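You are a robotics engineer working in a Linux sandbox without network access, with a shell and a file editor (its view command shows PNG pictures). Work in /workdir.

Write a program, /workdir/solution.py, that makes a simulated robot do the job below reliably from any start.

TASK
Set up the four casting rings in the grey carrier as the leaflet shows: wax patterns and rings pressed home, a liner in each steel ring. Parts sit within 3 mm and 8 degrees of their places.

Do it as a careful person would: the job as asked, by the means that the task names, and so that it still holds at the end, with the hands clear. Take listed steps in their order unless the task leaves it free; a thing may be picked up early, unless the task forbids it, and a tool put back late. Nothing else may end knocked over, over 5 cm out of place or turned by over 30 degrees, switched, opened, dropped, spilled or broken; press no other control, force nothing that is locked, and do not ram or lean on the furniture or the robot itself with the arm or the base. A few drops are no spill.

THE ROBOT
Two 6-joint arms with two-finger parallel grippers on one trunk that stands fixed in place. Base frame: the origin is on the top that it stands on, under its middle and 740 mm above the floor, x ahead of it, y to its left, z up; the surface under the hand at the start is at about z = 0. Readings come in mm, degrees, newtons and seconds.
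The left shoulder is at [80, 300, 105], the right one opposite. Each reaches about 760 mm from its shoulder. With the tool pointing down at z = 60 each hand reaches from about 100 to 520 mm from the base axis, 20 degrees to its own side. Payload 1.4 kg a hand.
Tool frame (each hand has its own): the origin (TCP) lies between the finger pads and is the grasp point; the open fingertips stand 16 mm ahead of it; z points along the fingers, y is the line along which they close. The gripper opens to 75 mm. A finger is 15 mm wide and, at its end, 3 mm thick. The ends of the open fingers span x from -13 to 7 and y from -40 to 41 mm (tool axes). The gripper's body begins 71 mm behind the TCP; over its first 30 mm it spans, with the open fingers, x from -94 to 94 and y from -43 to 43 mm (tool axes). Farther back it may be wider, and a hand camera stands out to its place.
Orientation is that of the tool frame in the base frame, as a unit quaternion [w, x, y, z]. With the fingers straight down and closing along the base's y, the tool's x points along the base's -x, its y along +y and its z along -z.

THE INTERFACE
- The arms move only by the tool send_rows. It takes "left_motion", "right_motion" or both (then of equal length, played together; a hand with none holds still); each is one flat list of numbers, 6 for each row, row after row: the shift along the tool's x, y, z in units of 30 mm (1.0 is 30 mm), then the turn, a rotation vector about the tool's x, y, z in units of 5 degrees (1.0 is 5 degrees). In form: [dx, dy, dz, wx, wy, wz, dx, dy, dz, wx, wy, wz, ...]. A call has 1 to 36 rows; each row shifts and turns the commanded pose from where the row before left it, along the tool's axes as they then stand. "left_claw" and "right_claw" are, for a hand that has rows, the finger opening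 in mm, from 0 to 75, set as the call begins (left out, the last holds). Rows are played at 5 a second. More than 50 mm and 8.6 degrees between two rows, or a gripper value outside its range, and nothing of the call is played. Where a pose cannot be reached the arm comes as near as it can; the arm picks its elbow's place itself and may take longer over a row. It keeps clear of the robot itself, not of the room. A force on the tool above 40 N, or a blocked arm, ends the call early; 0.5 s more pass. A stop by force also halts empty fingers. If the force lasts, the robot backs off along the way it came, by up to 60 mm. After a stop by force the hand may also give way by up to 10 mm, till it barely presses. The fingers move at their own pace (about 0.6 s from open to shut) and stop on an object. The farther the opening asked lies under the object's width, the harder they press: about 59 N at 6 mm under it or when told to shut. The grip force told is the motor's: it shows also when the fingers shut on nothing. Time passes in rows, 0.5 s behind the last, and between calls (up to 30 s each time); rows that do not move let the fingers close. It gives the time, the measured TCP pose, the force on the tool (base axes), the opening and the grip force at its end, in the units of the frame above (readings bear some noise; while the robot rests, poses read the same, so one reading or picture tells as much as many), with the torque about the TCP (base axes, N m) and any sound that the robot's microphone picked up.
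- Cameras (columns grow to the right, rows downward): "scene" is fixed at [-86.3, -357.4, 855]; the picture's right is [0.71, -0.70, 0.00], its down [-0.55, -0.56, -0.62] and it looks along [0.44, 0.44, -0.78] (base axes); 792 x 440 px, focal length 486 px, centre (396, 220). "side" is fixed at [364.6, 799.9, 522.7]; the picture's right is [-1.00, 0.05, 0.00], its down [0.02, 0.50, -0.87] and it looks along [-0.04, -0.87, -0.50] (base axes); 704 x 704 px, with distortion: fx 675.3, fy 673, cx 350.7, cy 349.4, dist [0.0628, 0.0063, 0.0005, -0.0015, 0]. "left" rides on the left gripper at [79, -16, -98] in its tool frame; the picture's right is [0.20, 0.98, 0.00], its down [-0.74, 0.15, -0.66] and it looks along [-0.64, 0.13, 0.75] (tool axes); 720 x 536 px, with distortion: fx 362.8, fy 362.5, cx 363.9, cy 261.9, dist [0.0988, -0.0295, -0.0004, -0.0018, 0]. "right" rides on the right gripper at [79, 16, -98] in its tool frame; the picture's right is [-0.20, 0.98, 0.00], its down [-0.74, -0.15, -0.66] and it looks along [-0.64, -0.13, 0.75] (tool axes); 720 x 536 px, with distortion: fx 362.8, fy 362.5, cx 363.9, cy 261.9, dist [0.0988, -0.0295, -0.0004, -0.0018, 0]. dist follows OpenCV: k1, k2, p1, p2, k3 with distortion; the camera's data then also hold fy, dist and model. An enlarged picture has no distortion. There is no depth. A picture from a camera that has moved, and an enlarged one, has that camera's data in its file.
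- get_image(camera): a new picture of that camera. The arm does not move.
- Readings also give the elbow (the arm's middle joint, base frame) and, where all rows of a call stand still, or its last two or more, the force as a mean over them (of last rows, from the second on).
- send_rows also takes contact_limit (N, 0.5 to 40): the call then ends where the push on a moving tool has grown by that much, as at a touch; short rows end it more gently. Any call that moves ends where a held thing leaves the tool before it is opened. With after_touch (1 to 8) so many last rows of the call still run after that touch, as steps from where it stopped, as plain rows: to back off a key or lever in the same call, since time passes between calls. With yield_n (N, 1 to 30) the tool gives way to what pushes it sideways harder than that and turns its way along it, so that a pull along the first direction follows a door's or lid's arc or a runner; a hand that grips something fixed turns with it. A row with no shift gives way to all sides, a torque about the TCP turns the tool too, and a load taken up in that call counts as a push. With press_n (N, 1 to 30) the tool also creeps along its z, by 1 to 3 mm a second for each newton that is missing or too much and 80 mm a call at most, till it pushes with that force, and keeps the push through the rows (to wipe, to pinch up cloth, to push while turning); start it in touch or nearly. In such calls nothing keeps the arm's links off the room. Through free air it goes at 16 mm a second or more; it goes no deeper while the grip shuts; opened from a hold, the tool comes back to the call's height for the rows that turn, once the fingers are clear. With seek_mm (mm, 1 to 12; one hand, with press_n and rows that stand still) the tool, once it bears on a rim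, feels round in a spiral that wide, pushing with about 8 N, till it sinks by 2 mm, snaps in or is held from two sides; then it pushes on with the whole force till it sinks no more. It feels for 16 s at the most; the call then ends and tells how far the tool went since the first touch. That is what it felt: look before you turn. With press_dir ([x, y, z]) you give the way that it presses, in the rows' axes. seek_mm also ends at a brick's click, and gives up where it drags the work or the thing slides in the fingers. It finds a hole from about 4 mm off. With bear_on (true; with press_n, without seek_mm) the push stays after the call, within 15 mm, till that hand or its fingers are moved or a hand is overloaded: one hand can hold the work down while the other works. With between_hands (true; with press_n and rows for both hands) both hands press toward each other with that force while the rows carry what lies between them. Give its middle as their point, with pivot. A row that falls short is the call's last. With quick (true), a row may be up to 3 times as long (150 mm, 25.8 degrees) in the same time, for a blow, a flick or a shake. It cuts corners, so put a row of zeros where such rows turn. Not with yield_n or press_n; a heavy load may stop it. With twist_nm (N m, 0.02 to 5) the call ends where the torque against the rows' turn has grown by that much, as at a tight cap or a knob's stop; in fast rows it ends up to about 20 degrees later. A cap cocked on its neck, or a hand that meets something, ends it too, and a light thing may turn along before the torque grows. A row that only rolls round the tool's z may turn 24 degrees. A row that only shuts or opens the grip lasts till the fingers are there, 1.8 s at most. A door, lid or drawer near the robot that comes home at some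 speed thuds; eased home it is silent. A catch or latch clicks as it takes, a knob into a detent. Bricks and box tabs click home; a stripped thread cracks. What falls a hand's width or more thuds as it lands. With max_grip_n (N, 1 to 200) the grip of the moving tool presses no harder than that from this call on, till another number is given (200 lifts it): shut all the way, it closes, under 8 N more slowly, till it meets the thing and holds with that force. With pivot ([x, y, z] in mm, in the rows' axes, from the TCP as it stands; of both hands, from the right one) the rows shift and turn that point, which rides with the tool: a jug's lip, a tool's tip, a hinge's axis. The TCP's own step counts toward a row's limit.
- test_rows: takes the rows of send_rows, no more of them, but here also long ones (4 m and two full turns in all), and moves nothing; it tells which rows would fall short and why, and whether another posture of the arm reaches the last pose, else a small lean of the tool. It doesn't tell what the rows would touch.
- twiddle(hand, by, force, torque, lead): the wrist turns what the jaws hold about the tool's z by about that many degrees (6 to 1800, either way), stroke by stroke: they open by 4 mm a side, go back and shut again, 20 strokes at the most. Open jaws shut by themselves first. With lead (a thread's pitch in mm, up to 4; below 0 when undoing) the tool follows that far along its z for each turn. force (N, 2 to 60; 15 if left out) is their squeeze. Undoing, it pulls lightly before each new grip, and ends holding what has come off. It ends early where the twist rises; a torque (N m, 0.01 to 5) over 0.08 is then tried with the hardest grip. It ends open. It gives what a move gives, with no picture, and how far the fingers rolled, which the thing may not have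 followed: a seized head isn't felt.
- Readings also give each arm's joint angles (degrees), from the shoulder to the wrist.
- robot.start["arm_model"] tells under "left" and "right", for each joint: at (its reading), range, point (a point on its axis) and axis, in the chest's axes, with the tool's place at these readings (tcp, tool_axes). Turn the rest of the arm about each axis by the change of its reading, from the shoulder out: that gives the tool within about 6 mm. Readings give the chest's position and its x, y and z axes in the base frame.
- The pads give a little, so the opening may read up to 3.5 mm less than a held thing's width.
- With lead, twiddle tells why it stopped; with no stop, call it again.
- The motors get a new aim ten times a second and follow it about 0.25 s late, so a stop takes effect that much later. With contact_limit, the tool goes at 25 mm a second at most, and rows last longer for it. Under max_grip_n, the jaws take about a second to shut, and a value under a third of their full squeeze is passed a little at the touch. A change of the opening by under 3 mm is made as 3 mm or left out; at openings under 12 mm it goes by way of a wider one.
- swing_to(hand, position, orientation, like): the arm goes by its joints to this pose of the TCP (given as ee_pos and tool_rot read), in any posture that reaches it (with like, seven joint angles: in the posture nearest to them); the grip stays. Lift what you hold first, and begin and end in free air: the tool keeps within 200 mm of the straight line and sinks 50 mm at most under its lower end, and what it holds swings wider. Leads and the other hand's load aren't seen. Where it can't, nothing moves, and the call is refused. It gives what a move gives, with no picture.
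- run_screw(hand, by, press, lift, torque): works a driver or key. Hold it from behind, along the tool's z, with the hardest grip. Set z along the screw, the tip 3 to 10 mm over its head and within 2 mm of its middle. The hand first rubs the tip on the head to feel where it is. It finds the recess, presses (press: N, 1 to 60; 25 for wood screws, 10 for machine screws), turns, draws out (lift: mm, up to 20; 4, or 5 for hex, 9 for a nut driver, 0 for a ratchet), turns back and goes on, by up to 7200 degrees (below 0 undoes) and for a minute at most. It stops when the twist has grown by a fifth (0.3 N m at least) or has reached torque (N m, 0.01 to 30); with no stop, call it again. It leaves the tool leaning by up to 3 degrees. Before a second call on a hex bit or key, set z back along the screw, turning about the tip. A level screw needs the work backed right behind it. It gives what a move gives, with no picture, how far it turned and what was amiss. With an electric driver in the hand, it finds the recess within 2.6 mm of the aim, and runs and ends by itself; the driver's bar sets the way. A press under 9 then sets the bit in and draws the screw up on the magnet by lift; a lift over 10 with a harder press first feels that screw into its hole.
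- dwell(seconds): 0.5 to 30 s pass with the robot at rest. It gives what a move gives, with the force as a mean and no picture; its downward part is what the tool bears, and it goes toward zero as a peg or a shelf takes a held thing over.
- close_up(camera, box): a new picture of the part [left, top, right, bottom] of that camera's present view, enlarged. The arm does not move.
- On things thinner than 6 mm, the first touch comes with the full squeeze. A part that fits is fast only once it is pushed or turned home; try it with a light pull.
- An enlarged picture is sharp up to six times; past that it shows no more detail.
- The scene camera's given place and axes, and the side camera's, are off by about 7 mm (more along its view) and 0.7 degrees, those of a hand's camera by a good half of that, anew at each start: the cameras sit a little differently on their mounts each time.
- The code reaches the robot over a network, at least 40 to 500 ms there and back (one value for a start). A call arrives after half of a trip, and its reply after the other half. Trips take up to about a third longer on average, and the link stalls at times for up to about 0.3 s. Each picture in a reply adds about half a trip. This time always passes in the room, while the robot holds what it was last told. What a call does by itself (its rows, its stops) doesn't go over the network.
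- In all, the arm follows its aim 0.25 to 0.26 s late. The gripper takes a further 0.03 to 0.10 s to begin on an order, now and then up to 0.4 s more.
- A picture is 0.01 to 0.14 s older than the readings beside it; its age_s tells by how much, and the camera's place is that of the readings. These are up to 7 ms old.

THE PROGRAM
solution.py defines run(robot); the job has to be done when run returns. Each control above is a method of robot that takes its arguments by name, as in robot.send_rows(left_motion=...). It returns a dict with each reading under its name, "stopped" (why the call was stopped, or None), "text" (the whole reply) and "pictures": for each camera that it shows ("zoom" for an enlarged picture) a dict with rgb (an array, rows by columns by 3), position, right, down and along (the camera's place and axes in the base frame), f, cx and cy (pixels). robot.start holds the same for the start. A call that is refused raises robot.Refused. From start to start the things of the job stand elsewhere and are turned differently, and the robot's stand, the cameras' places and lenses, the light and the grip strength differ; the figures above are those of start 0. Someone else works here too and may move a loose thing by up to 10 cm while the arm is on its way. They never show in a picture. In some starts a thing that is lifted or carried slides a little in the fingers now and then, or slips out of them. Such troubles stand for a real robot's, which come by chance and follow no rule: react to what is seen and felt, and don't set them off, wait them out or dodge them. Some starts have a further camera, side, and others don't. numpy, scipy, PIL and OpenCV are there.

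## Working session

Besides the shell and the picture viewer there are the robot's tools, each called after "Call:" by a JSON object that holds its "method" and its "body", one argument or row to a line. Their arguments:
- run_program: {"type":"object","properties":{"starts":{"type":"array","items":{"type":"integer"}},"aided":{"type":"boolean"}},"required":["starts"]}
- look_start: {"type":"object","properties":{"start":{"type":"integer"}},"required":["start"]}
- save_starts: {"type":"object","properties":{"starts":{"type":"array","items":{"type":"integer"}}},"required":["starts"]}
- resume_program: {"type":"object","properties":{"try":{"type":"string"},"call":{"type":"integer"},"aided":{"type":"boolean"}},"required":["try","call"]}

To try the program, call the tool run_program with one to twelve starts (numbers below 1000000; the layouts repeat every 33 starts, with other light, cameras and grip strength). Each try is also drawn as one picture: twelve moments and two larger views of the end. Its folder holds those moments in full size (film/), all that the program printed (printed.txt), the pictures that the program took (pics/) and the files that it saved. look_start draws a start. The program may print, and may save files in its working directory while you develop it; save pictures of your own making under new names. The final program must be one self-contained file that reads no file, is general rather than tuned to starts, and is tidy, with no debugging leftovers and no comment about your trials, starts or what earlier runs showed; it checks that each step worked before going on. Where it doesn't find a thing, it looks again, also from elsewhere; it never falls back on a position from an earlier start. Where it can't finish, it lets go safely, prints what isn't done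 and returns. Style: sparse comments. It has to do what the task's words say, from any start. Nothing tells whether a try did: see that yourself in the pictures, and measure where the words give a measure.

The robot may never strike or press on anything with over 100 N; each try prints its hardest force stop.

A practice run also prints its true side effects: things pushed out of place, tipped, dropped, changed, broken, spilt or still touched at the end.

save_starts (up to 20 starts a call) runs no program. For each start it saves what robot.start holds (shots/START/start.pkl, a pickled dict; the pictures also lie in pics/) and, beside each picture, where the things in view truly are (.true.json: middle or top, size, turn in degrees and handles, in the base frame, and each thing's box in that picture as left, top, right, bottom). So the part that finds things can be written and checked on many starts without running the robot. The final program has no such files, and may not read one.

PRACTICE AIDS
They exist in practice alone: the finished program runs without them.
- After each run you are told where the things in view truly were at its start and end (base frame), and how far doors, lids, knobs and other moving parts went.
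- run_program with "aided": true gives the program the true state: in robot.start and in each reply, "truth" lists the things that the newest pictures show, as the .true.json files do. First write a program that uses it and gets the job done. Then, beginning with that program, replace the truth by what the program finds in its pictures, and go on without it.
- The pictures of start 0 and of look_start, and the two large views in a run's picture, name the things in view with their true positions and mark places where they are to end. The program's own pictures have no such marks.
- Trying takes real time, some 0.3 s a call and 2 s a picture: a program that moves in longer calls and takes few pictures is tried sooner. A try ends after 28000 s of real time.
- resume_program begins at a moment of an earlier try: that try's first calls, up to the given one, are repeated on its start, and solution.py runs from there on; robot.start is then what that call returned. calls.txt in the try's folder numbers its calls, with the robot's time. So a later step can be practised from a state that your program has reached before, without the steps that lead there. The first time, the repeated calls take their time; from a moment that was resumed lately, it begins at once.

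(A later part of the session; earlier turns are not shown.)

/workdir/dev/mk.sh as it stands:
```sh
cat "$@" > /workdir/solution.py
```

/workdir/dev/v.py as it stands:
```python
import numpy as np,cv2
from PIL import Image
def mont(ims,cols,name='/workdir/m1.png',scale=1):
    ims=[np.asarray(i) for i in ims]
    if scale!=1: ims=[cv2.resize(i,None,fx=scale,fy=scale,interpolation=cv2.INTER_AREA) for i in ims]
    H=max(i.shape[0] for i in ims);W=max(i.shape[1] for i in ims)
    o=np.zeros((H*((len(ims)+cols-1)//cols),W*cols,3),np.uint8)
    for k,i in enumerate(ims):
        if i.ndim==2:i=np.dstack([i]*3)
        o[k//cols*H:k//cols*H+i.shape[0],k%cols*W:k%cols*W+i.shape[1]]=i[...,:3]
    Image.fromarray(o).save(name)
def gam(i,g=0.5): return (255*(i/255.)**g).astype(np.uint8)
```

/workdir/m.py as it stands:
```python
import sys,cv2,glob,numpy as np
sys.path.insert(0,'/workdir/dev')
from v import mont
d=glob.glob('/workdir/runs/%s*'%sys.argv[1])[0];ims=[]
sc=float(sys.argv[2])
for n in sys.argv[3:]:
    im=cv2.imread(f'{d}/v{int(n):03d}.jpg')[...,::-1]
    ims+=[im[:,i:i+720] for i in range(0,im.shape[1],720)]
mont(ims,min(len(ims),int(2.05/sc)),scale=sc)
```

Call:
{"method": "run_program", "body": {
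  "starts": [34,35,58,43,37,40]
}}

```text
start 34: the program ran to its end; ended at 2553 s after 1559 calls; force stops 0; side effects: none; picture: runs/033_start34/film.png
truly, at the start (base frame, mm): ring carrier middle [207.0, 21.0, 7.0], turned -85.0 degrees; red sprue base middle [268.0, 222.0, 11.0], turned -97.0 degrees; small ring liner middle [205.0, -193.0, 25.0], turned -46.0 degrees; green sprue base middle [499.0, 265.0, 11.0], turned 171.0 degrees; yellow sprue base middle [362.0, 318.0, 11.0], turned -110.0 degrees; blue sprue base middle [132.0, 183.0, 11.0], turned 3.0 degrees; large ring liner middle [372.0, -221.0, 25.0], turned -33.0 degrees; small steel ring middle [285.0, -269.0, 17.0], turned -116.0 degrees; green wax pattern middle [361.0, -117.0, 4.0], turned 98.0 degrees; green silicone ring middle [103.0, -150.0, 20.0], turned -11.0 degrees; yellow wax pattern middle [215.0, 179.0, 6.0], turned 71.0 degrees; yellow silicone ring middle [371.0, 50.0, 27.0], turned -170.0 degrees; blue wax pattern middle [246.0, 328.0, 7.0], turned -42.0 degrees; large steel ring middle [310.0, -135.0, 27.0], turned 84.0 degrees; green post middle [392.0, -338.0, 53.0], turned -90.0 degrees; red post middle [392.0, -390.0, 53.0], turned -90.0 degrees
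truly, at the end (base frame, mm): ring carrier middle [207.0, 22.0, 7.0], turned -85.0 degrees; red sprue base middle [168.0, 56.0, 19.0], turned -165.0 degrees; small ring liner middle [205.0, -135.0, 25.0], turned -48.0 degrees; green sprue base middle [175.0, -18.0, 19.0], turned 94.0 degrees; yellow sprue base middle [237.0, 62.0, 19.0], turned -108.0 degrees; blue sprue base middle [243.0, -13.0, 19.0], turned -137.0 degrees; large ring liner middle [244.0, -13.0, 39.0], turned -65.0 degrees; small steel ring middle [285.0, -269.0, 17.0], turned -116.0 degrees; green wax pattern middle [174.0, -18.0, 38.0], turned -168.0 degrees; green silicone ring middle [175.0, -18.0, 41.0], turned 73.0 degrees; yellow wax pattern middle [236.0, 62.0, 38.0], turned -136.0 degrees; yellow silicone ring middle [237.0, 62.0, 41.0], turned -90.0 degrees; blue wax pattern middle [243.0, -13.0, 38.0], turned -28.0 degrees; large steel ring middle [243.0, -13.0, 41.0], turned 23.0 degrees; black mounting plate middle [199.0, -450.0, 6.0], turned -90.0 degrees; green upper model middle [293.0, -445.0, 14.0], turned -90.0 degrees
Not done: the red wax pattern (it did not go home).
Not done: the small steel ring (what it goes into is not ready).
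Not done: the small ring liner (what it goes into is not ready).

start 35: the program ran to its end; ended at 2520 s after 1549 calls; force stops 0; side effects: none; picture: runs/033_start35/film.png
truly, at the start (base frame, mm): ring carrier middle [306.0, 318.0, 7.0], turned -88.0 degrees; red sprue base middle [335.0, 567.0, 11.0], turned 34.0 degrees; small ring liner middle [449.0, 101.0, 25.0], turned 119.0 degrees; green sprue base middle [362.0, 145.0, 11.0], turned -135.0 degrees; yellow sprue base middle [133.0, 489.0, 11.0], turned -138.0 degrees; blue sprue base middle [34.0, 498.0, 11.0], turned 20.0 degrees; large ring liner middle [444.0, 25.0, 25.0], turned -19.0 degrees; red wax pattern middle [517.0, 526.0, 4.0], turned -94.0 degrees; small steel ring middle [267.0, 115.0, 17.0], turned -171.0 degrees; green wax pattern middle [185.0, 420.0, 4.0], turned -71.0 degrees; green silicone ring middle [474.0, 205.0, 20.0], turned -21.0 degrees; yellow wax pattern middle [344.0, 507.0, 6.0], turned 148.0 degrees; yellow silicone ring middle [363.0, 39.0, 27.0], turned -5.0 degrees; blue wax pattern middle [321.0, 500.0, 7.0], turned -54.0 degrees; large steel ring middle [181.0, 124.0, 27.0], turned 170.0 degrees; articulator frame middle [307.0, -275.0, 11.0], turned -90.0 degrees
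truly, at the end (base frame, mm): ring carrier middle [306.0, 318.0, 7.0], turned -88.0 degrees; red sprue base middle [269.0, 353.0, 19.0], turned 14.0 degrees; small ring liner middle [269.0, 353.0, 39.0], turned 164.0 degrees; green sprue base middle [271.0, 281.0, 19.0], turned -81.0 degrees; yellow sprue base middle [338.0, 356.0, 19.0], turned 123.0 degrees; blue sprue base middle [341.0, 282.0, 19.0], turned -19.0 degrees; large ring liner middle [444.0, 25.0, 25.0], turned -19.0 degrees; red wax pattern middle [269.0, 353.0, 38.0], turned -118.0 degrees; small steel ring middle [269.0, 353.0, 41.0], turned 146.0 degrees; green wax pattern middle [271.0, 281.0, 38.0], turned 130.0 degrees; green silicone ring middle [271.0, 281.0, 41.0], turned -133.0 degrees; yellow wax pattern middle [336.0, 355.0, 38.0], turned -132.0 degrees; yellow silicone ring middle [338.0, 356.0, 41.0], turned 41.0 degrees; blue wax pattern middle [354.0, 315.0, 23.0], turned -170.0 degrees; large steel ring middle [181.0, 124.0, 27.0], turned 170.0 degrees; purple bite record middle [250.0, -510.0, 4.0], turned -90.0 degrees
Not done: the blue wax pattern (it is not where it was).
Not done: the large steel ring (what it goes into is not ready).
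Not done: the large ring liner (what it goes into is not ready).

start 58: the program ran to its end; ended at 2668 s after 1693 calls; force stops 0; side effects: none; picture: runs/033_start58/film.png
truly, at the start (base frame, mm): ring carrier middle [256.0, 449.0, 7.0], turned -109.0 degrees; red sprue base middle [385.0, 720.0, 11.0], turned -126.0 degrees; small ring liner middle [169.0, 295.0, 25.0], turned 26.0 degrees; green sprue base middle [151.0, 596.0, 11.0], turned -96.0 degrees; yellow sprue base middle [320.0, 604.0, 11.0], turned -136.0 degrees; blue sprue base middle [285.0, 702.0, 11.0], turned 172.0 degrees; large ring liner middle [477.0, 139.0, 25.0], turned -51.0 degrees; red wax pattern middle [214.0, 607.0, 4.0], turned -126.0 degrees; small steel ring middle [301.0, 215.0, 17.0], turned 106.0 degrees; green wax pattern middle [424.0, 653.0, 4.0], turned 43.0 degrees; green silicone ring middle [304.0, 298.0, 20.0], turned -167.0 degrees; yellow wax pattern middle [138.0, 670.0, 6.0], turned -70.0 degrees; yellow silicone ring middle [442.0, 277.0, 27.0], turned -45.0 degrees; blue wax pattern middle [438.0, 564.0, 18.0], turned -166.0 degrees; large steel ring middle [190.0, 180.0, 27.0], turned -134.0 degrees; upper arm middle [376.0, -390.0, 8.0], turned -90.0 degrees
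truly, at the end (base frame, mm): ring carrier middle [256.0, 449.0, 7.0], turned -109.0 degrees; red sprue base middle [233.0, 495.0, 19.0], turned -61.0 degrees; small ring liner middle [233.0, 496.0, 39.0], turned 84.0 degrees; green sprue base middle [209.0, 425.0, 19.0], turned -81.0 degrees; yellow sprue base middle [300.0, 473.0, 19.0], turned -150.0 degrees; blue sprue base middle [276.0, 403.0, 19.0], turned 158.0 degrees; large ring liner middle [477.0, 139.0, 25.0], turned -51.0 degrees; red wax pattern middle [233.0, 495.0, 38.0], turned -121.0 degrees; small steel ring middle [233.0, 495.0, 41.0], turned -168.0 degrees; green wax pattern middle [209.0, 425.0, 38.0], turned -170.0 degrees; green silicone ring middle [209.0, 425.0, 41.0], turned -131.0 degrees; yellow wax pattern middle [301.0, 472.0, 38.0], turned -4.0 degrees; yellow silicone ring middle [300.0, 473.0, 41.0], turned 130.0 degrees; blue wax pattern middle [427.0, 595.0, 18.0], turned -177.0 degrees; large steel ring middle [190.0, 180.0, 27.0], turned -134.0 degrees; die rack middle [269.0, -585.0, 9.0], turned -90.0 degrees
Not done: the blue wax pattern (it is not where it was).
Not done: the large steel ring (what it goes into is not ready).
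Not done: the large ring liner (what it goes into is not ready).

start 43: the program ran to its end; ended at 3767 s after 2027 calls; force stops 0; side effects: none; picture: runs/033_start43/film.png
truly, at the start (base frame, mm): ring carrier middle [270.0, 192.0, 7.0], turned -94.0 degrees; red sprue base middle [347.0, 316.0, 11.0], turned -62.0 degrees; small ring liner middle [264.0, 53.0, 25.0], turned 68.0 degrees; green sprue base middle [505.0, 510.0, 11.0], turned 23.0 degrees; yellow sprue base middle [292.0, 498.0, 11.0], turned -2.0 degrees; blue sprue base middle [164.0, 360.0, 11.0], turned 4.0 degrees; large ring liner middle [406.0, -51.0, 25.0], turned 123.0 degrees; red wax pattern middle [387.0, 130.0, 4.0], turned -119.0 degrees; small steel ring middle [462.0, 171.0, 17.0], turned -21.0 degrees; green wax pattern middle [435.0, 538.0, 4.0], turned -32.0 degrees; green silicone ring middle [154.0, 66.0, 20.0], turned 109.0 degrees; yellow wax pattern middle [228.0, 408.0, 6.0], turned -177.0 degrees; yellow silicone ring middle [257.0, -33.0, 27.0], turned -131.0 degrees; blue wax pattern middle [376.0, 253.0, 7.0], turned 30.0 degrees; large steel ring middle [47.0, 119.0, 27.0], turned 52.0 degrees; incisal pin middle [439.0, -237.0, 49.0], turned -90.0 degrees
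truly, at the end (base frame, mm): ring carrier middle [270.0, 192.0, 7.0], turned -94.0 degrees; red sprue base middle [237.0, 230.0, 19.0], turned -101.0 degrees; small ring liner middle [264.0, 53.0, 25.0], turned 68.0 degrees; green sprue base middle [232.0, 157.0, 19.0], turned 40.0 degrees; yellow sprue base middle [306.0, 227.0, 19.0], turned 19.0 degrees; blue sprue base middle [302.0, 152.0, 19.0], turned -19.0 degrees; large ring liner middle [302.0, 152.0, 39.0], turned 107.0 degrees; red wax pattern middle [237.0, 230.0, 38.0], turned -178.0 degrees; small steel ring middle [380.0, 396.0, 25.0], turned -86.0 degrees; green wax pattern middle [232.0, 157.0, 38.0], turned 97.0 degrees; green silicone ring middle [232.0, 157.0, 41.0], turned -77.0 degrees; yellow wax pattern middle [306.0, 226.0, 38.0], turned -54.0 degrees; yellow silicone ring middle [306.0, 227.0, 41.0], turned 133.0 degrees; blue wax pattern middle [302.0, 152.0, 38.0], turned 172.0 degrees; large steel ring middle [302.0, 152.0, 41.0], turned 6.0 degrees; articulator frame middle [307.0, -375.0, 11.0], turned -90.0 degrees
Not done: the small steel ring (it has moved).
Not done: the small ring liner (what it goes into is not ready).

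start 37: the program did not end by itself; ended at 247 s after 147 calls; force stops 0; side effects: none; picture: runs/033_start37/film.png
truly, at the start (base frame, mm): ring carrier middle [289.0, 123.0, 7.0], turned 14.0 degrees; red sprue base middle [499.0, 412.0, 11.0], turned -146.0 degrees; small ring liner middle [148.0, 1.0, 25.0], turned 90.0 degrees; green sprue base middle [355.0, 366.0, 11.0], turned -59.0 degrees; yellow sprue base middle [138.0, 202.0, 11.0], turned -110.0 degrees; blue sprue base middle [258.0, 319.0, 11.0], turned 85.0 degrees; large ring liner middle [327.0, -59.0, 25.0], turned -101.0 degrees; red wax pattern middle [174.0, 372.0, 4.0], turned 163.0 degrees; small steel ring middle [254.0, -87.0, 17.0], turned -166.0 degrees; green wax pattern middle [416.0, 399.0, 4.0], turned 98.0 degrees; green silicone ring middle [117.0, -117.0, 20.0], turned -106.0 degrees; yellow wax pattern middle [189.0, 271.0, 6.0], turned -4.0 degrees; yellow silicone ring middle [250.0, -169.0, 27.0], turned -15.0 degrees; blue wax pattern middle [344.0, 255.0, 7.0], turned 152.0 degrees; large steel ring middle [332.0, -162.0, 27.0], turned 134.0 degrees; incisal pin middle [439.0, -337.0, 49.0], turned -90.0 degrees
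truly, at the end (base frame, mm): ring carrier middle [289.0, 123.0, 7.0], turned 14.0 degrees; red sprue base middle [499.0, 412.0, 11.0], turned -146.0 degrees; small ring liner middle [148.0, 1.0, 25.0], turned 90.0 degrees; green sprue base middle [355.0, 366.0, 11.0], turned -59.0 degrees; yellow sprue base middle [138.0, 202.0, 11.0], turned -110.0 degrees; blue sprue base middle [258.0, 319.0, 11.0], turned 85.0 degrees; large ring liner middle [327.0, -59.0, 25.0], turned -101.0 degrees; red wax pattern middle [174.0, 372.0, 4.0], turned 163.0 degrees; small steel ring middle [254.0, -87.0, 17.0], turned -166.0 degrees; green wax pattern middle [416.0, 399.0, 4.0], turned 98.0 degrees; green silicone ring middle [117.0, -117.0, 20.0], turned -106.0 degrees; yellow wax pattern middle [189.0, 271.0, 6.0], turned -4.0 degrees; yellow silicone ring middle [250.0, -169.0, 27.0], turned -15.0 degrees; blue wax pattern middle [344.0, 255.0, 7.0], turned 152.0 degrees; large steel ring middle [332.0, -162.0, 27.0], turned 134.0 degrees; articulator frame middle [307.0, -475.0, 11.0], turned -90.0 degrees

start 40: the program did not end by itself; ended at 225 s after 137 calls; force stops 0; side effects: none; picture: runs/033_start40/film.png
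truly, at the start (base frame, mm): ring carrier middle [299.0, 10.0, 7.0], turned -90.0 degrees; red sprue base middle [137.0, 17.0, 11.0], turned -54.0 degrees; small ring liner middle [398.0, -268.0, 25.0], turned -129.0 degrees; green sprue base middle [336.0, 146.0, 11.0], turned -33.0 degrees; yellow sprue base middle [212.0, 247.0, 11.0], turned 63.0 degrees; blue sprue base middle [229.0, -146.0, 11.0], turned 178.0 degrees; large ring liner middle [455.0, -115.0, 25.0], turned 174.0 degrees; red wax pattern middle [199.0, -58.0, 4.0], turned 114.0 degrees; small steel ring middle [367.0, -202.0, 17.0], turned -46.0 degrees; green wax pattern middle [394.0, -26.0, 4.0], turned 128.0 degrees; green silicone ring middle [216.0, -258.0, 20.0], turned -131.0 degrees; yellow wax pattern middle [450.0, 68.0, 6.0], turned 110.0 degrees; yellow silicone ring middle [322.0, -118.0, 27.0], turned 82.0 degrees; blue wax pattern middle [372.0, 314.0, 7.0], turned -83.0 degrees; large steel ring middle [138.0, -67.0, 27.0], turned -115.0 degrees; green post middle [442.0, -338.0, 53.0], turned -90.0 degrees
truly, at the end (base frame, mm): ring carrier middle [299.0, 10.0, 7.0], turned -90.0 degrees; red sprue base middle [137.0, 17.0, 11.0], turned -54.0 degrees; small ring liner middle [398.0, -268.0, 25.0], turned -129.0 degrees; green sprue base middle [336.0, 146.0, 11.0], turned -33.0 degrees; yellow sprue base middle [212.0, 247.0, 11.0], turned 63.0 degrees; blue sprue base middle [229.0, -146.0, 11.0], turned 178.0 degrees; large ring liner middle [455.0, -115.0, 25.0], turned 174.0 degrees; red wax pattern middle [199.0, -58.0, 4.0], turned 114.0 degrees; small steel ring middle [367.0, -202.0, 17.0], turned -46.0 degrees; green wax pattern middle [394.0, -26.0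, 4.0], turned 128.0 degrees; green silicone ring middle [216.0, -258.0, 20.0], turned -131.0 degrees; yellow wax pattern middle [450.0, 68.0, 6.0], turned 110.0 degrees; yellow silicone ring middle [322.0, -118.0, 27.0], turned 82.0 degrees; blue wax pattern middle [372.0, 314.0, 7.0], turned -83.0 degrees; large steel ring middle [138.0, -67.0, 27.0], turned -115.0 degrees; black mounting plate middle [249.0, -450.0, 6.0], turned -90.0 degrees
```

```bash
cd /workdir; for s in 34 35 58 43 37 40; do echo "--- $s"; ls -la --time-style=+%H:%M runs/033_start$s/{solution.py,calls.txt,printed.txt} | awk '{print $5,$6,$7}' | tr '\n' ' '; echo; tail -2 runs/033_start$s/calls.txt; tail -5 runs/033_start$s/printed.txt | cut -c1-200; grep -E 'SETBACK|END|!!.*stopped|refused|free hands|found' runs/033_start$s/log.txt | cut -c1-170; done
```

```text
--- 34
35307 00:00 runs/033_start34/calls.txt 182 07:32 runs/033_start34/printed.txt 103966 06:49 runs/033_start34/solution.py 
1558 2548.0 s test_rows
1559 2552.6 s send_rows
Not done: the red wax pattern (it did not go home).
Not done: the small steel ring (what it goes into is not ready).
Not done: the small ring liner (what it goes into is not ready).
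[223] !! send_rows stopped in row 29 (left hand): the held thing left the tool; the commanded pose is now the measured one []
[225] SETBACK green sprue base stopped in row 29 (left hand): the held thing left the tool; the commanded pose is now the measured one
[397] found [('green sprue base', None)]
[503] SETBACK red wax pattern it did not go home
[549] !! send_rows stopped in row 10 (right hand): the held thing left the tool; the commanded pose is now the measured one []
[551] SETBACK green wax pattern stopped in row 10 (right hand): the held thing left the tool; the commanded pose is now the measured one
[756] SETBACK red wax pattern it did not go home
[813] found [('green wax pattern', array([ 117. , -112. ,    2.6])), ('large steel ring', array([ 310.2, -134. ,   27. ]))]
[867] SETBACK green wax pattern it is not where it was
[900] SETBACK red wax pattern it did not go home
[963] found [('green wax pattern', array([ 117. , -109. ,    2.6])), ('large steel ring', array([ 310.4, -133.4,   26.9])), ('small ring liner', array([ 205.1, -133.2,   
[1132] SETBACK red wax pattern it did not go home
[1159] SETBACK red wax pattern it did not go home
[1186] SETBACK red wax pattern it did not go home
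[1212] SETBACK red wax pattern it did not go home
[1559] END t=2545
--- 35
34992 00:00 runs/033_start35/calls.txt 187 07:32 runs/033_start35/printed.txt 103966 06:49 runs/033_start35/solution.py 
1548 2516.4 s test_rows
1549 2519.4 s send_rows
Not done: the blue wax pattern (it is not where it was).
Not done: the large steel ring (what it goes into is not ready).
Not done: the large ring liner (what it goes into is not ready).
[650] SETBACK blue wax pattern it is not where it was
[712] found [('blue wax pattern', array([ 342. , -232. ,    7.3]))]
[720] SETBACK blue wax pattern it is not where it was
[780] found [('blue wax pattern', array([ 348. , -229. ,    7.3])), ('large steel ring', array([188. , 120.3,  26.2]))]
[788] SETBACK blue wax pattern it is not where it was
[852] found [('blue wax pattern', array([ 375. , -316. ,    7.3])), ('large steel ring', array([188. , 120. ,  29.2]))]
[860] SETBACK blue wax pattern it is not where it was
[919] found [('blue wax pattern', array([ 348. , -337. ,    7.3]))]
[927] SETBACK blue wax pattern it is not where it was
[987] found [('blue wax pattern', array([ 372. , -307. ,    7.3]))]
[995] SETBACK blue wax pattern it is not where it was
[1052] found [('blue wax pattern', array([ 279. , -313. ,    7.3])), ('large steel ring', array([190.3, 123.3,  27.1]))]
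[1060] SETBACK blue wax pattern it is not where it was
[1549] END t=2575
--- 58
38390 00:00 runs/033_start58/calls.txt 187 07:34 runs/033_start58/printed.txt 103966 06:49 runs/033_start58/solution.py 
1692 2665.4 s test_rows
1693 2667.8 s send_rows
Not done: the blue wax pattern (it is not where it was).
Not done: the large steel ring (what it goes into is not ready).
Not done: the large ring liner (what it goes into is not ready).
[465] SETBACK green wax pattern the grip missed it
[542] SETBACK blue wax pattern it is not where it was
[563] SETBACK green wax pattern the grip missed it
[623] found [('blue wax pattern', array([ 312. , -385. ,    7.3])), ('large steel ring', array([176.8, 179.8,  26.8]))]
[631] SETBACK blue wax pattern it is not where it was
[794] found [('blue wax pattern', array([426. , 569. ,   7.3])), ('large steel ring', array([178.2, 181.4,  25.9]))]
[811] SETBACK blue wax pattern the grip missed it
[824] SETBACK blue wax pattern it is not where it was
[883] found [('blue wax pattern', array([417. , 593. ,   7.3])), ('large steel ring', array([176.8, 179.9,  27.6]))]
[891] SETBACK blue wax pattern it is not where it was
[951] found [('blue wax pattern', array([417. , 596. ,   7.3])), ('large steel ring', array([177.2, 179.3,  26.8]))]
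[959] SETBACK blue wax pattern it is not where it was
[1019] found [('blue wax pattern', array([ 315. , -385. ,    7.3])), ('large steel ring', array([176.1, 177.9,  26.5]))]
[1027] SETBACK blue wax pattern it is not where it was
[1192] SETBACK green silicone ring the arm fell short
[1199] refused left hand would fall short: row 5 (row 5: the arm would meet the other arm; short by 4.0 mm and 0.0 degrees; no clear posture reaches the last pose from he
[1199] free hands left the arm cannot go there
[1204] refused left hand would fall short: row 5 (row 5: the arm would meet the other arm; short by 4.0 mm and 0.0 degrees; no clear posture reaches the last pose from he
[1204] free hands left the arm cannot go there
[1209] refused left hand would fall short: row 5 (row 5: the arm would meet the other arm; short by 4.0 mm and 0.0 degrees; no clear posture reaches the last pose from he
[1209] free hands left the arm cannot go there
[1295] SETBACK green silicone ring it is not where it was
[1354] found [('blue wax pattern', array([ 315. , -385. ,    7.3])), ('green silicone ring', array([357.1, 261.2,  27. ])), ('large steel ring', array([177.3, 179.9,  25.
[1667] SETBACK small ring liner it did not go home
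[1693] END t=2702
--- 43
46453 00:00 runs/033_start43/calls.txt 112 07:49 runs/033_start43/printed.txt 103966 06:49 runs/033_start43/solution.py 
2026 3759.8 s test_rows
2027 3766.5 s send_rows
Not done: the small steel ring (it has moved).
Not done: the small ring liner (what it goes into is not ready).
[351] SETBACK red wax pattern the grip missed it
[432] SETBACK yellow wax pattern it is not where it was
[633] !! send_rows stopped in row 3 (left hand): the arm was blocked (forearm on something outside); the commanded pose is now the measured one []
[635] SETBACK red wax pattern stopped in row 3 (left hand): the arm was blocked (forearm on something outside); the commanded pose is now the measured one
[710] found [('yellow wax pattern', array([255. , 398. ,   5.7])), ('yellow silicone ring', array([320.5, -43.2,  26.3]))]
[864] SETBACK red wax pattern the arm fell short
[918] SETBACK red wax pattern the arm fell short
[972] SETBACK red wax pattern the arm fell short
[1155] SETBACK small steel ring its place is not where it was
[1158] refused left hand would fall short: row 32, 33, 34, 35, 36 (row 32: the arm would meet the other arm; short by 10.0 mm and 4.0 degrees; no clear posture reaches th
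[1158] free hands left the arm cannot go there
[1161] refused left hand would fall short: row 33, 34, 35, 36 (row 33: the arm would meet the other arm; short by 11.0 mm and 6.0 degrees; no clear posture reaches the la
[1161] free hands left the arm cannot go there
[1164] refused left hand would fall short: row 30, 31, 32, 33, 34, 35, 36 (row 30: the arm would meet the other arm; short by 6.0 mm and 4.0 degrees; no clear posture rea
[1164] free hands left the arm cannot go there
[1225] found []
[1337] SETBACK green silicone ring it did not go home
[1510] SETBACK small steel ring it is not where it was
[1585] found [('small steel ring', array([459.7, 423.5,  16.6]))]
[1593] SETBACK small steel ring it is not where it was
[1657] found [('small steel ring', array([ 432.1, -166.6,   16.8]))]
[1665] SETBACK small steel ring it is not where it was
[1731] found [('small steel ring', array([ 426.9, -272.1,   15.6]))]
[1739] SETBACK small steel ring it is not where it was
[1798] found [('small steel ring', array([448.6, 417.4,  16.3]))]
[1809] SETBACK small steel ring it has moved
[1822] SETBACK small steel ring it has moved
[2027] END t=3625
--- 37
3011 00:00 runs/033_start37/calls.txt 0 06:49 runs/033_start37/printed.txt 103966 06:49 runs/033_start37/solution.py 
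146 240.1 s test_rows
147 247.3 s send_rows
--- 40
2796 00:00 runs/033_start40/calls.txt 0 06:49 runs/033_start40/printed.txt 103966 06:49 runs/033_start40/solution.py 
136 223.3 s test_rows
137 224.8 s send_rowsgrep: runs/033_start37/log.txt: No such file or directory
grep: runs/033_start40/log.txt: No such file or directory
```

```bash
cd /workdir; free -g; dmesg 2>/dev/null | tail -8; ps aux --sort=-rss | head -5 | cut -c1-200; for s in 34 35 58 43; do head -1 runs/033_start$s/log.txt | cut -c1-30; ls -la --time-style=+%H:%M:%S runs/033_start$s/v001.jpg; done; ls -la --time-style=+%H:%M:%S runs/033_start37 runs/033_start40; tail -8 runs/033_start37/calls.txt; ls -la --time-style=+%H:%M:%S runs/033_start37/pics | tail -2
```

```text
               total        used        free      shared  buff/cache   available
Mem:               3           0           3           0           0           3
Swap:              0           0           0
USER       PID %CPU %MEM    VSZ   RSS TTY      STAT START   TIME COMMAND
root         1  0.4  0.3  65820 13268 ?        S<Ll 01:42   1:51 /process_api --firecracker-init --addr 0.0.0.0:2024 --max-ws-buffer-size 32768 --block-local-connections --log-vsock-port 5002 --contro
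agent     7042  0.0  0.1   7112  4232 ?        R    08:56   0:00 ps aux --sort=-rss
agent      447  0.0  0.0   6244  3688 ?        Ss   01:43   0:00 bash /dev/fd/3
[149] map [205.6  22.7] [('red
-rw-r--r-- 1 agent agent 145477 06:57:28 runs/033_start34/v001.jpg
[161] map [316.3 312.4] [('red
-rw-r--r-- 1 agent agent 171805 06:57:45 runs/033_start35/v001.jpg
[163] map [243.9 449.7] [('red
-rw-r--r-- 1 agent agent 220875 06:57:29 runs/033_start58/v001.jpg
[123] short ['right hand out o
-rw-r--r-- 1 agent agent 172561 06:57:22 runs/033_start43/v001.jpg
runs/033_start37:
total 1356
drwxr-xr-x  4 agent agent    4096 06:54:32 .
drwxr-xr-x 49 agent agent    4096 06:49:35 ..
-rw-r--r--  1 agent agent    3011 00:00:00 calls.txt
drwxr-xr-x  2 agent agent    4096 06:54:31 film
-rw-r--r--  1 agent agent 1259317 00:00:00 film.png
drwxr-xr-x  2 agent agent    4096 06:52:31 pics
-rw-r--r--  1 agent agent       0 06:49:25 printed.txt
-rw-r--r--  1 agent agent  103966 06:49:25 solution.py

runs/033_start40:
total 1504
drwxr-xr-x  4 agent agent    4096 06:53:31 .
drwxr-xr-x 49 agent agent    4096 06:49:35 ..
-rw-r--r--  1 agent agent    2796 00:00:00 calls.txt
drwxr-xr-x  2 agent agent    4096 06:53:30 film
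-rw-r--r--  1 agent agent 1410255 00:00:00 film.png
drwxr-xr-x  2 agent agent    4096 06:52:10 pics
-rw-r--r--  1 agent agent       0 06:49:24 printed.txt
-rw-r--r--  1 agent agent  103966 06:49:24 solution.py
140 230.3 s test_rows
141 234.3 s send_rows
142 234.4 s close_up
143 234.6 s test_rows
144 236.6 s send_rows
145 236.7 s close_up
146 240.1 s test_rows
147 247.3 s send_rows
-rw-r--r-- 1 agent agent    197 00:00:00 170_zoom.json
-rw-r--r-- 1 agent agent 530363 00:00:00 170_zoom.png
```

```bash
cd /workdir; L=runs/033_start34/log.txt; head -1 $L | cut -c1-900; awk '/===== green sprue/{c++} c>=1' $L | sed -n 1,12p | cut -c1-170; grep -A12 'found.*green sprue' $L | cut -c1-170;  awk '/===== red wax/{c++} c==1' $L | grep -v anchor | sed -n 1,60p | cut -c1-150
```

```text
[149] map [205.6  22.7] [('red sprue base', array([268.3, 223.8,  11.1])), ('green sprue base', array([498.3, 266.8,  11.4])), ('yellow sprue base', array([362.2, 320.3,  11.5])), ('blue sprue base', array([131.7, 185.2,  11. ])), ('red wax pattern', array([312. , 173. ,   2.6])), ('green wax pattern', array([ 363. , -118. ,    2.6])), ('yellow wax pattern', array([213. , 179. ,   5.7])), ('blue wax pattern', array([246. , 329. ,   7.3])), ('small steel ring', array([ 285.5, -268.4,   17.1])), ('green silicone ring', array([ 102.3, -148.7,   20.2])), ('yellow silicone ring', array([371.1,  51.7,  27.6])), ('large steel ring', array([ 310.1, -133.9,   27.3])), ('small ring liner', array([ 205.2, -192.5,   25.3])), ('large ring liner', array([ 373.8, -221.5,   24.8]))]
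[202] ===== green sprue base t=525
[208] #16 inspect share 0.76 [499.7 268.8  12.5] 0.27
[208] plan green sprue base worth 17.0 left tilt 15 roll 0 False 9 0
[211] #17 pregrasp share 0.90
[216] grasp miss True [ 0.4  0.8  0.7 -0.2  0.1  0.5] -0.56
[218] width 45.8 49.0
[221] #18 held share 0.87 [-0.4  0.4  0.6  0.1 -0.1  1.1]
[221] fitting 15.0 tilt 15
[223] !! send_rows stopped in row 29 (left hand): the held thing left the tool; the commanded pose is now the measured one []
[223] short ["left joints allow a turn about the tool's z of: [200.0, -40.0]", 'stopped in row 29 (left hand): the held thing left the tool; the commanded pose is now the
[225] SETBACK green sprue base stopped in row 29 (left hand): the held thing left the tool; the commanded pose is now the measured one
[227] ===== yellow sprue base t=564
[397] found [('green sprue base', None)]
[400] #49 anchor share 0.70 [-2.6 -0.9 -1.8]
[403] #50 anchor share 0.72 [-3.7 -1.5 -0.3]
[403] #51 review share 0.76 [-0.2  0.2 -0.1] 0.36 [75.5 75.4]
[406] #52 anchor share 0.82 [-2.6 -0.5  0.3]
[406] #53 review share 0.83 [ 0.4  0.1 -0.6] 0.18 [83.  82.9]
[408] ===== red wax pattern t=821
[418] #54 inspect share 0.72 [311.5 174.2   5.1] 86.77
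[418] plan red wax pattern worth 14.0 right tilt 42 roll 0 False 9 0
[425] #55 pregrasp share 0.49
[429] grasp miss True [-0.4  0.9  0.7  0.1  0.1  0.1] -0.24
[431] width 9.0 10.0
[433] fitting 11.64 tilt 45
[408] ===== red wax pattern t=821
[418] #54 inspect share 0.72 [311.5 174.2   5.1] 86.77
[418] plan red wax pattern worth 14.0 right tilt 42 roll 0 False 9 0
[425] #55 pregrasp share 0.49
[429] grasp miss True [-0.4  0.9  0.7  0.1  0.1  0.1] -0.24
[431] width 9.0 10.0
[433] fitting 11.64 tilt 45
[439] witness [-163.8   32.2   96.5] 0.54
[441] #58 held share 0.59 [-1.3 -0.2  2.2  1.6 -0.8  1.8]
[445] #61 held share 0.58 [ 0.6  0.5  0.2  0.3 -0.6  0.3]
[445] off hover [-2.7  2.9 -0.2 -1.4  1.  -0. ]
[449] #64 held share 0.57 [-0.4 -0.2  0.   0.4  0.1  0.4]
[449] off hover [-0.9 -0.5 -2.8  2.6 -0.3 -0.1]
[461] #67 held share 0.58 [ 1.3 -0.2  0.4 -0.1 -0.3 -0.1]
[461] off hover [-1.7 -1.4 -1.2 -1.   0.7 -0. ]
[469] #70 held share 0.56 [-0.6 -0.1 -0.2 -0.3 -0.  -0.2]
[469] off hover [ 0.4 -0.9 -0.  -0.4 -2.2 -0. ]
[476] #73 held share 0.50 [-0.3  0.1 -0.1 -0.2  0.3 -0.1]
[476] off hover [ 0.3 -0.5 -0.7  0.2 -0.8 -0. ]
[479] lowered 1.94 [-1.6  2.  -4.9]
[481] #76 held share 0.50 [-0.4 -0.2 -0.1  1.2 -1.4  1.3]
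[481] seen at [-2.1  0.9 -4.5] 1.9
[489] #78 review share 0.52 [-0.4  0.1 -0.2] 1.68 [51.8 50.7 50.9]
[493] touch 0.7 [-0.2 -0.1  1.2]
[494]    force [-0.1 -1.8  6.8] [1.2 0.1 1. ]
[496]    force [ 0.6  0.  13.8] [ 1.3  2.4 -0.8]
[498]    force [ 0.7 -0.8 23.6] [ 0.4  1.8 -0.1]
[500]    force [ 0.5  0.  28.9] [ 0.1  4.  -2.9]
[503] SETBACK red wax pattern it did not go home
[505] ===== green wax pattern t=969
[511] #79 inspect share 0.70 [ 360.  -115.     4.1] 86.46
[511] plan green wax pattern worth 15.0 right tilt 15 roll 0 True 9 0
[514] #80 pregrasp share 0.59
[517] grasp miss True [-0.9  0.9  0.5  0.2  0.  -0.4] -0.2
[519] width 19.2 19.55
[526] set down -0.1
[535] #81 inspect share 0.57 [ 227.2 -103.8    6.1] 88.18
[535] plan green wax pattern worth 20.0 right tilt 30 roll 0 False 9 0
[538] #82 pregrasp share 0.58
[543] grasp miss True [ 0.6 -0.6 -0.3 -0.6 -0.4 -0.8] -0.02
[545] width 19.2 19.55
[547] fitting 15.0 tilt 57
[549] !! send_rows stopped in row 10 (right hand): the held thing left the tool; the commanded pose is now the measured one []
[549] short ["right joints allow a turn about the tool's z of: [10.0, -240.0]", 'stopped in row 10 (right hand): the held thing left the tool; the com
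[551] SETBACK green wax pattern stopped in row 10 (right hand): the held thing left the tool; the commanded pose is now the measured one
[553] ===== yellow wax pattern t=1037
[559] #83 inspect share 0.53 [214.3 178.9   5.7] 77.79
[559] plan yellow wax pattern worth 15.0 left tilt 15 roll 0 True 9 0
[562] #84 pregrasp share 0.47
[570] grasp miss True [-1.4 -0.8 -1.1 -0.3 -0.7  2.8] 0.71
[572] width 21.1 21.86
[579] set down 0.12
[588] #85 inspect share 0.58 [202.7 157.7   6. ] 78.0
[588] plan yellow wax pattern worth 20.0 left tilt 15 roll 0 False 9 0
[593] #86 pregrasp share 0.58
[598] grasp miss True [ 0.6 -0.9 -0.6  0.3 -0.5 -3.8] 0.69
[600] width 21.1 21.86
[602] fitting 14.78 tilt 63
[608] witness [   9.4 -148.9   90.6] 0.22
[610] #89 held share 0.54 [ 1.7  1.1  0.2 -1.1  0.4  1.2]
```

```bash
cd /workdir; L=runs/033_start34/log.txt; awk '/=====/{p=/red wax/} p' $L | grep -E 'review|touch|force|heard' | sed -n 7,30p | cut -c1-120; python3 m.py 033_start34 .5 76 78 $(awk '/=====/{p=/red wax/} p' $L | grep review | sed -n '2p;7p' | grep -o '#[0-9]*' | tr -d '#')
```

```text
[733] #123 review share 0.49 [-0.3 -0.2  1.3] 3.0 [38.4 49.5 20. ]
[739] !! send_rows None ['heard: snap']
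[746] touch -0.63 [ 0.2 -0.8 -0.1]
[747]    force [-0.8  0.1  8.4] [ 3.3  3.5 -0. ]
[749]    force [-0.7 -0.9 18.5] [3.4 3.4 0.7]
[751]    force [-1.3  1.1 24.6] [ 3.1  3.4 -0.3]
[753]    force [-0.3 -0.8 31.2] [ 2.2  5.4 -4.2]
[880] #134 review share 0.52 [-0.1  0.   0.3] 0.57 [46.8 51.9 38.3]
[890] touch -0.19 [ 0.5 -0.5  0.3]
[891]    force [ 0.1 -2.2 11.3] [2.4 1.5 0.3]
[893]    force [ 1.5 -2.9 19.3] [1.5 1.1 0.6]
[895]    force [ 1.1 -1.2 25.8] [ 1.4  1.7 -0.7]
[897]    force [-0.4 -1.5 32.8] [ 0.9  3.2 -4.4]
[1108] #178 review share 0.56 [ 0.1 -0.7  0.1] 1.52 [55.5 55.1 25.4]
[1122] touch -0.38 [ 0.5 -1.8  0.1]
[1123]    force [ 2.1 -4.5 11.9] [3.4 0.6 0.2]
[1125]    force [-1.1  0.3 16.1] [3.2 0.9 0.4]
[1127]    force [ 1.3 -0.8 24.5] [ 2.   1.3 -0.6]
[1129]    force [-0.1 -0.9 31. ] [ 1.6  2.3 -4.3]
[1140] #182 review share 0.58 [-0.6  0.7  0. ] 1.51 [57.9 53.2 22.7]
[1149] touch -0.29 [ 0.4 -0.4  0.2]
[1150]    force [ 0.5 -3.4 11.5] [2.5 0.6 1. ]
[1152]    force [ 0.3 -4.5 18.9] [2.3 0.2 0.9]
[1154]    force [-0.3 -1.  26.1] [ 1.7  0.8 -0.4]
```

View /workdir/m1.png

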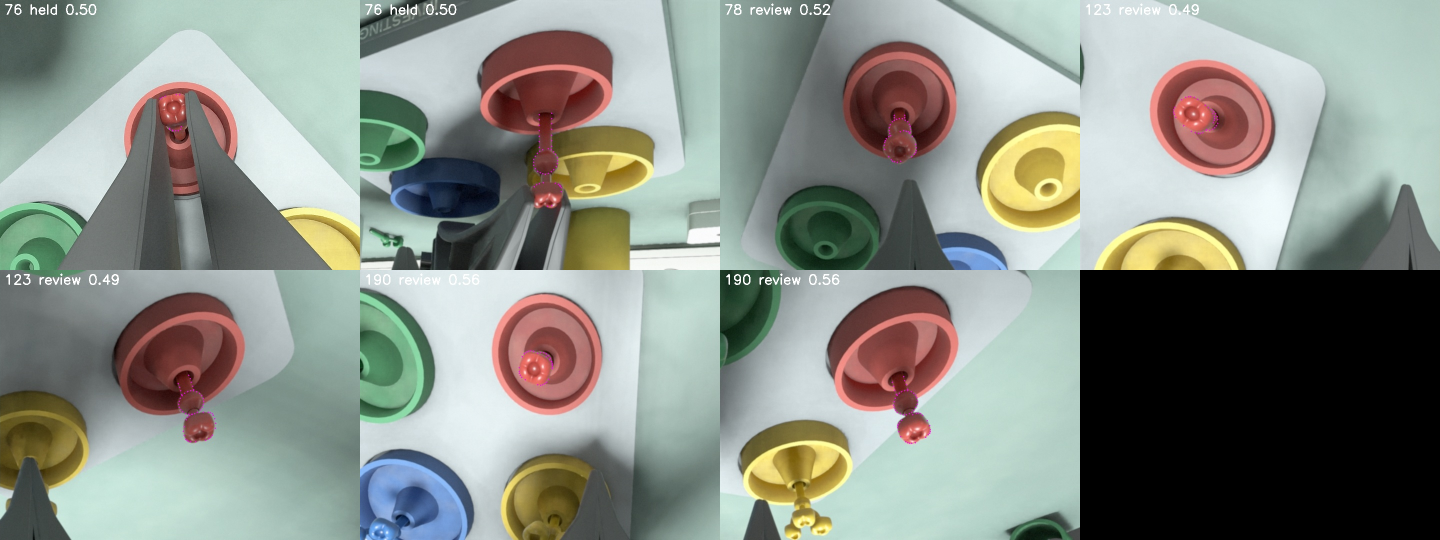

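```bash
cd /workdir; L=runs/033_start35/log.txt; head -1 $L | grep -o "blue wax[^)]*)"; awk '/=====/{p=/blue wax/} p' $L | sed -n 1,14p | cut -c1-140; grep -B3 -A1 -E 'heard: (thud|clack)|thud' $L | cut -c1-150| head; L=runs/033_start58/log.txt;  awk '/=====/{p=/blue wax|green wax/} p' $L | grep -v anchor| sed -n 1,60p | cut -c1-140
```

```text
blue wax pattern', array([330. , 479. ,   7.3])
[644] ===== blue wax pattern t=1237
[650] #129 inspect share 0.02 [330.5 478.9   7.3] 72.07
[650] #130 inspect share 0.02 [330.7 478.8   7.3] 71.65
[650] SETBACK blue wax pattern it is not where it was
[655] ===== blue wax pattern t=1254
[712] carrier [316.7 312.3] 0.8
[712] carrier [316.7 312.8] 0.78
[712] found [('blue wax pattern', array([ 342. , -232. ,    7.3]))]
[720] #131 inspect share 0.13 [ 343.1 -229.6    8.3] 82.61
[720] #132 inspect share 0.18 [ 351.7 -228.6    3.7] 73.31
[720] SETBACK blue wax pattern it is not where it was
[725] ===== blue wax pattern t=1331
[780] carrier [315.  311.7] 0.74
[780] carrier [314.8 311.7] 0.78
[445] ===== green wax pattern t=871
[453] #84 inspect share 0.59 [413.7 653.5   4.8] 83.59
[453] plan green wax pattern worth 11.0 left tilt 33 roll -13 False 9 0
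[456] #85 pregrasp share 0.59
[463] grasp miss True [-1.6 -0.3 -0.5  0.5  0.6 -1.3] 1.25
[465] width 0.0 19.55
[465] SETBACK green wax pattern the grip missed it
[532] ===== blue wax pattern t=1005
[542] #105 inspect share 0.14 [ 315.4 -398.1    8.8] 81.08
[542] #106 inspect share 0.17 [ 312.9 -400.1   10.5] 104.43
[542] SETBACK blue wax pattern it is not where it was
[544] ===== green wax pattern t=1027
[552] #107 inspect share 0.70 [411.9 660.7   2.3] 86.32
[552] plan green wax pattern worth 11.0 left tilt 33 roll -13 False 9 0
[555] #108 pregrasp share 0.55
[561] grasp miss True [-1.1  0.4 -0.8  0.5  0.3 -0.2] 1.1
[563] width 0.0 19.55
[563] SETBACK green wax pattern the grip missed it
[568] ===== blue wax pattern t=1058
[623] carrier [244.4 451. ] 0.8
[623] carrier [244.3 451. ] 0.8
[623] found [('blue wax pattern', array([ 312. , -385. ,    7.3])), ('large steel ring', array([176.8, 179.8,  26.8]))]
[631] #109 inspect share 0.12 [ 311.7 -381.     7.8] 80.74
[631] #110 inspect share 0.15 [ 311.8 -402.8   13.1] 90.55
[631] SETBACK blue wax pattern it is not where it was
[636] ===== green wax pattern t=1160
[642] #111 inspect share 0.63 [413.9 667.1   4.6] 88.51
[642] plan green wax pattern worth 14.5 left tilt 30 roll 0 True 9 0
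[645] #112 pregrasp share 0.53
[652] grasp miss True [ 1.6  0.1 -0.4 -0.2  0.3  0.3] -0.44
[654] width 19.1 19.55
[663] set down 0.84
[672] #113 inspect share 0.70 [355.9 266.5   5.8] 85.78
[672] plan green wax pattern worth 20.0 left tilt 30 roll 0 False 9 0
[675] #114 pregrasp share 0.63
[682] grasp miss True [-0.4  0.5 -1.6  0.3 -1.2 -2.8] 1.07
[684] width 19.1 19.55
[686] fitting 15.0 tilt 57
[692] witness [-145.4 -338.   181.4] -0.37
[694] #117 held share 0.66 [-0.3 -0.6  2.2 -0.9 -1.8  4.5]
[698] #120 held share 0.61 [ 0.5 -0.1 -1.1 -0.   0.9 -0.1]
[698] off hover [ 2.6  0.8  0.7  0.7 -1.   0. ]
[704] #123 held share 0.72 [-0.5  0.2  1.1  0.  -0.   0.3]
[704] off hover [ 1.  -2.1 -0.3  0.9  1.   0. ]
[707] #126 held share 0.69 [-0.  -0.   0.1  0.1  0.2  0.1]
[707] off hover [ 0.6  0.  -0.6  1.   0.4  0. ]
[709] #129 held share 0.72 [ 0.   0.  -0.1  0.2 -0.1  0.1]
[709] off hover [ 0.6  0.1 -0.7  1.   0.4  0. ]
[711] #132 held share 0.69 [-0.   0.   0.   0.2  0.1  0.1]
[711] off hover [ 0.7  0.2 -0.7  1.1  0.5  0. ]
[712] lowered -0.75 [-1.  -1.  -7.6]
[714] #135 held share 0.67 [-0.  -0.  -0.1  0.7 -0.6 -0.8]
[714] seen at [-0.3 -0.3 -7.1] 0.55
[722] #137 review share 0.56 [ 0.2 -0.2  1.5] 0.59 [55.5 56.2 39.4]
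[727] touch -0.53 [-0.5 -0.2 -0. ]
[728]    force [-1.2 -1.   8.1] [-1.6  0.4  1. ]
[730] !! send_rows None ['heard: snap']
[730]    force [-1.1 -2.9 14.1] [-1.9  0.4 -0.7]
[735] ===== blue wax pattern t=1303
[794] carrier [243.9 450.5] 0.86
```

```bash
cd /workdir; ls; wc -l src/*.py; cat src/mk.sh; free -m; nproc
```

```text
dev
e1.py
exp_l1.py
m.py
m1.png
m2.png
o0.txt
o1.txt
pics
runs
shots
solution.py
src
src_bak1
src_bak2
src_bak3
start0
t1.py
t2.py
t3.py
t4.py
t5.pkl
t5.py
t5b.py
t6.py
t7.py
top.txt
tr.py
   174 src/a_geometry.py
   258 src/b_arm.py
   162 src/c_view.py
   218 src/d_shapes.py
   305 src/d_things.py
   286 src/e_world.py
    11 src/ed.py
   528 src/f_job.py
    33 src/fake.py
   106 src/x_dev.py
  2081 total
# usage: mk.sh [resume checkpoint] [python expr of part indices] [experiment file]
cd /workdir/src; (cat [a-w]_*.py x_dev.py; echo; echo "RESUME='$1'"; echo "ONLY=${2:-range(14)}"; [ -n "$3" ] && cat $3) > /workdir/solution.py; true
               total        used        free      shared  buff/cache   available
Mem:            3984         319        3570          13         326        3664
Swap:              0           0           0
2
```

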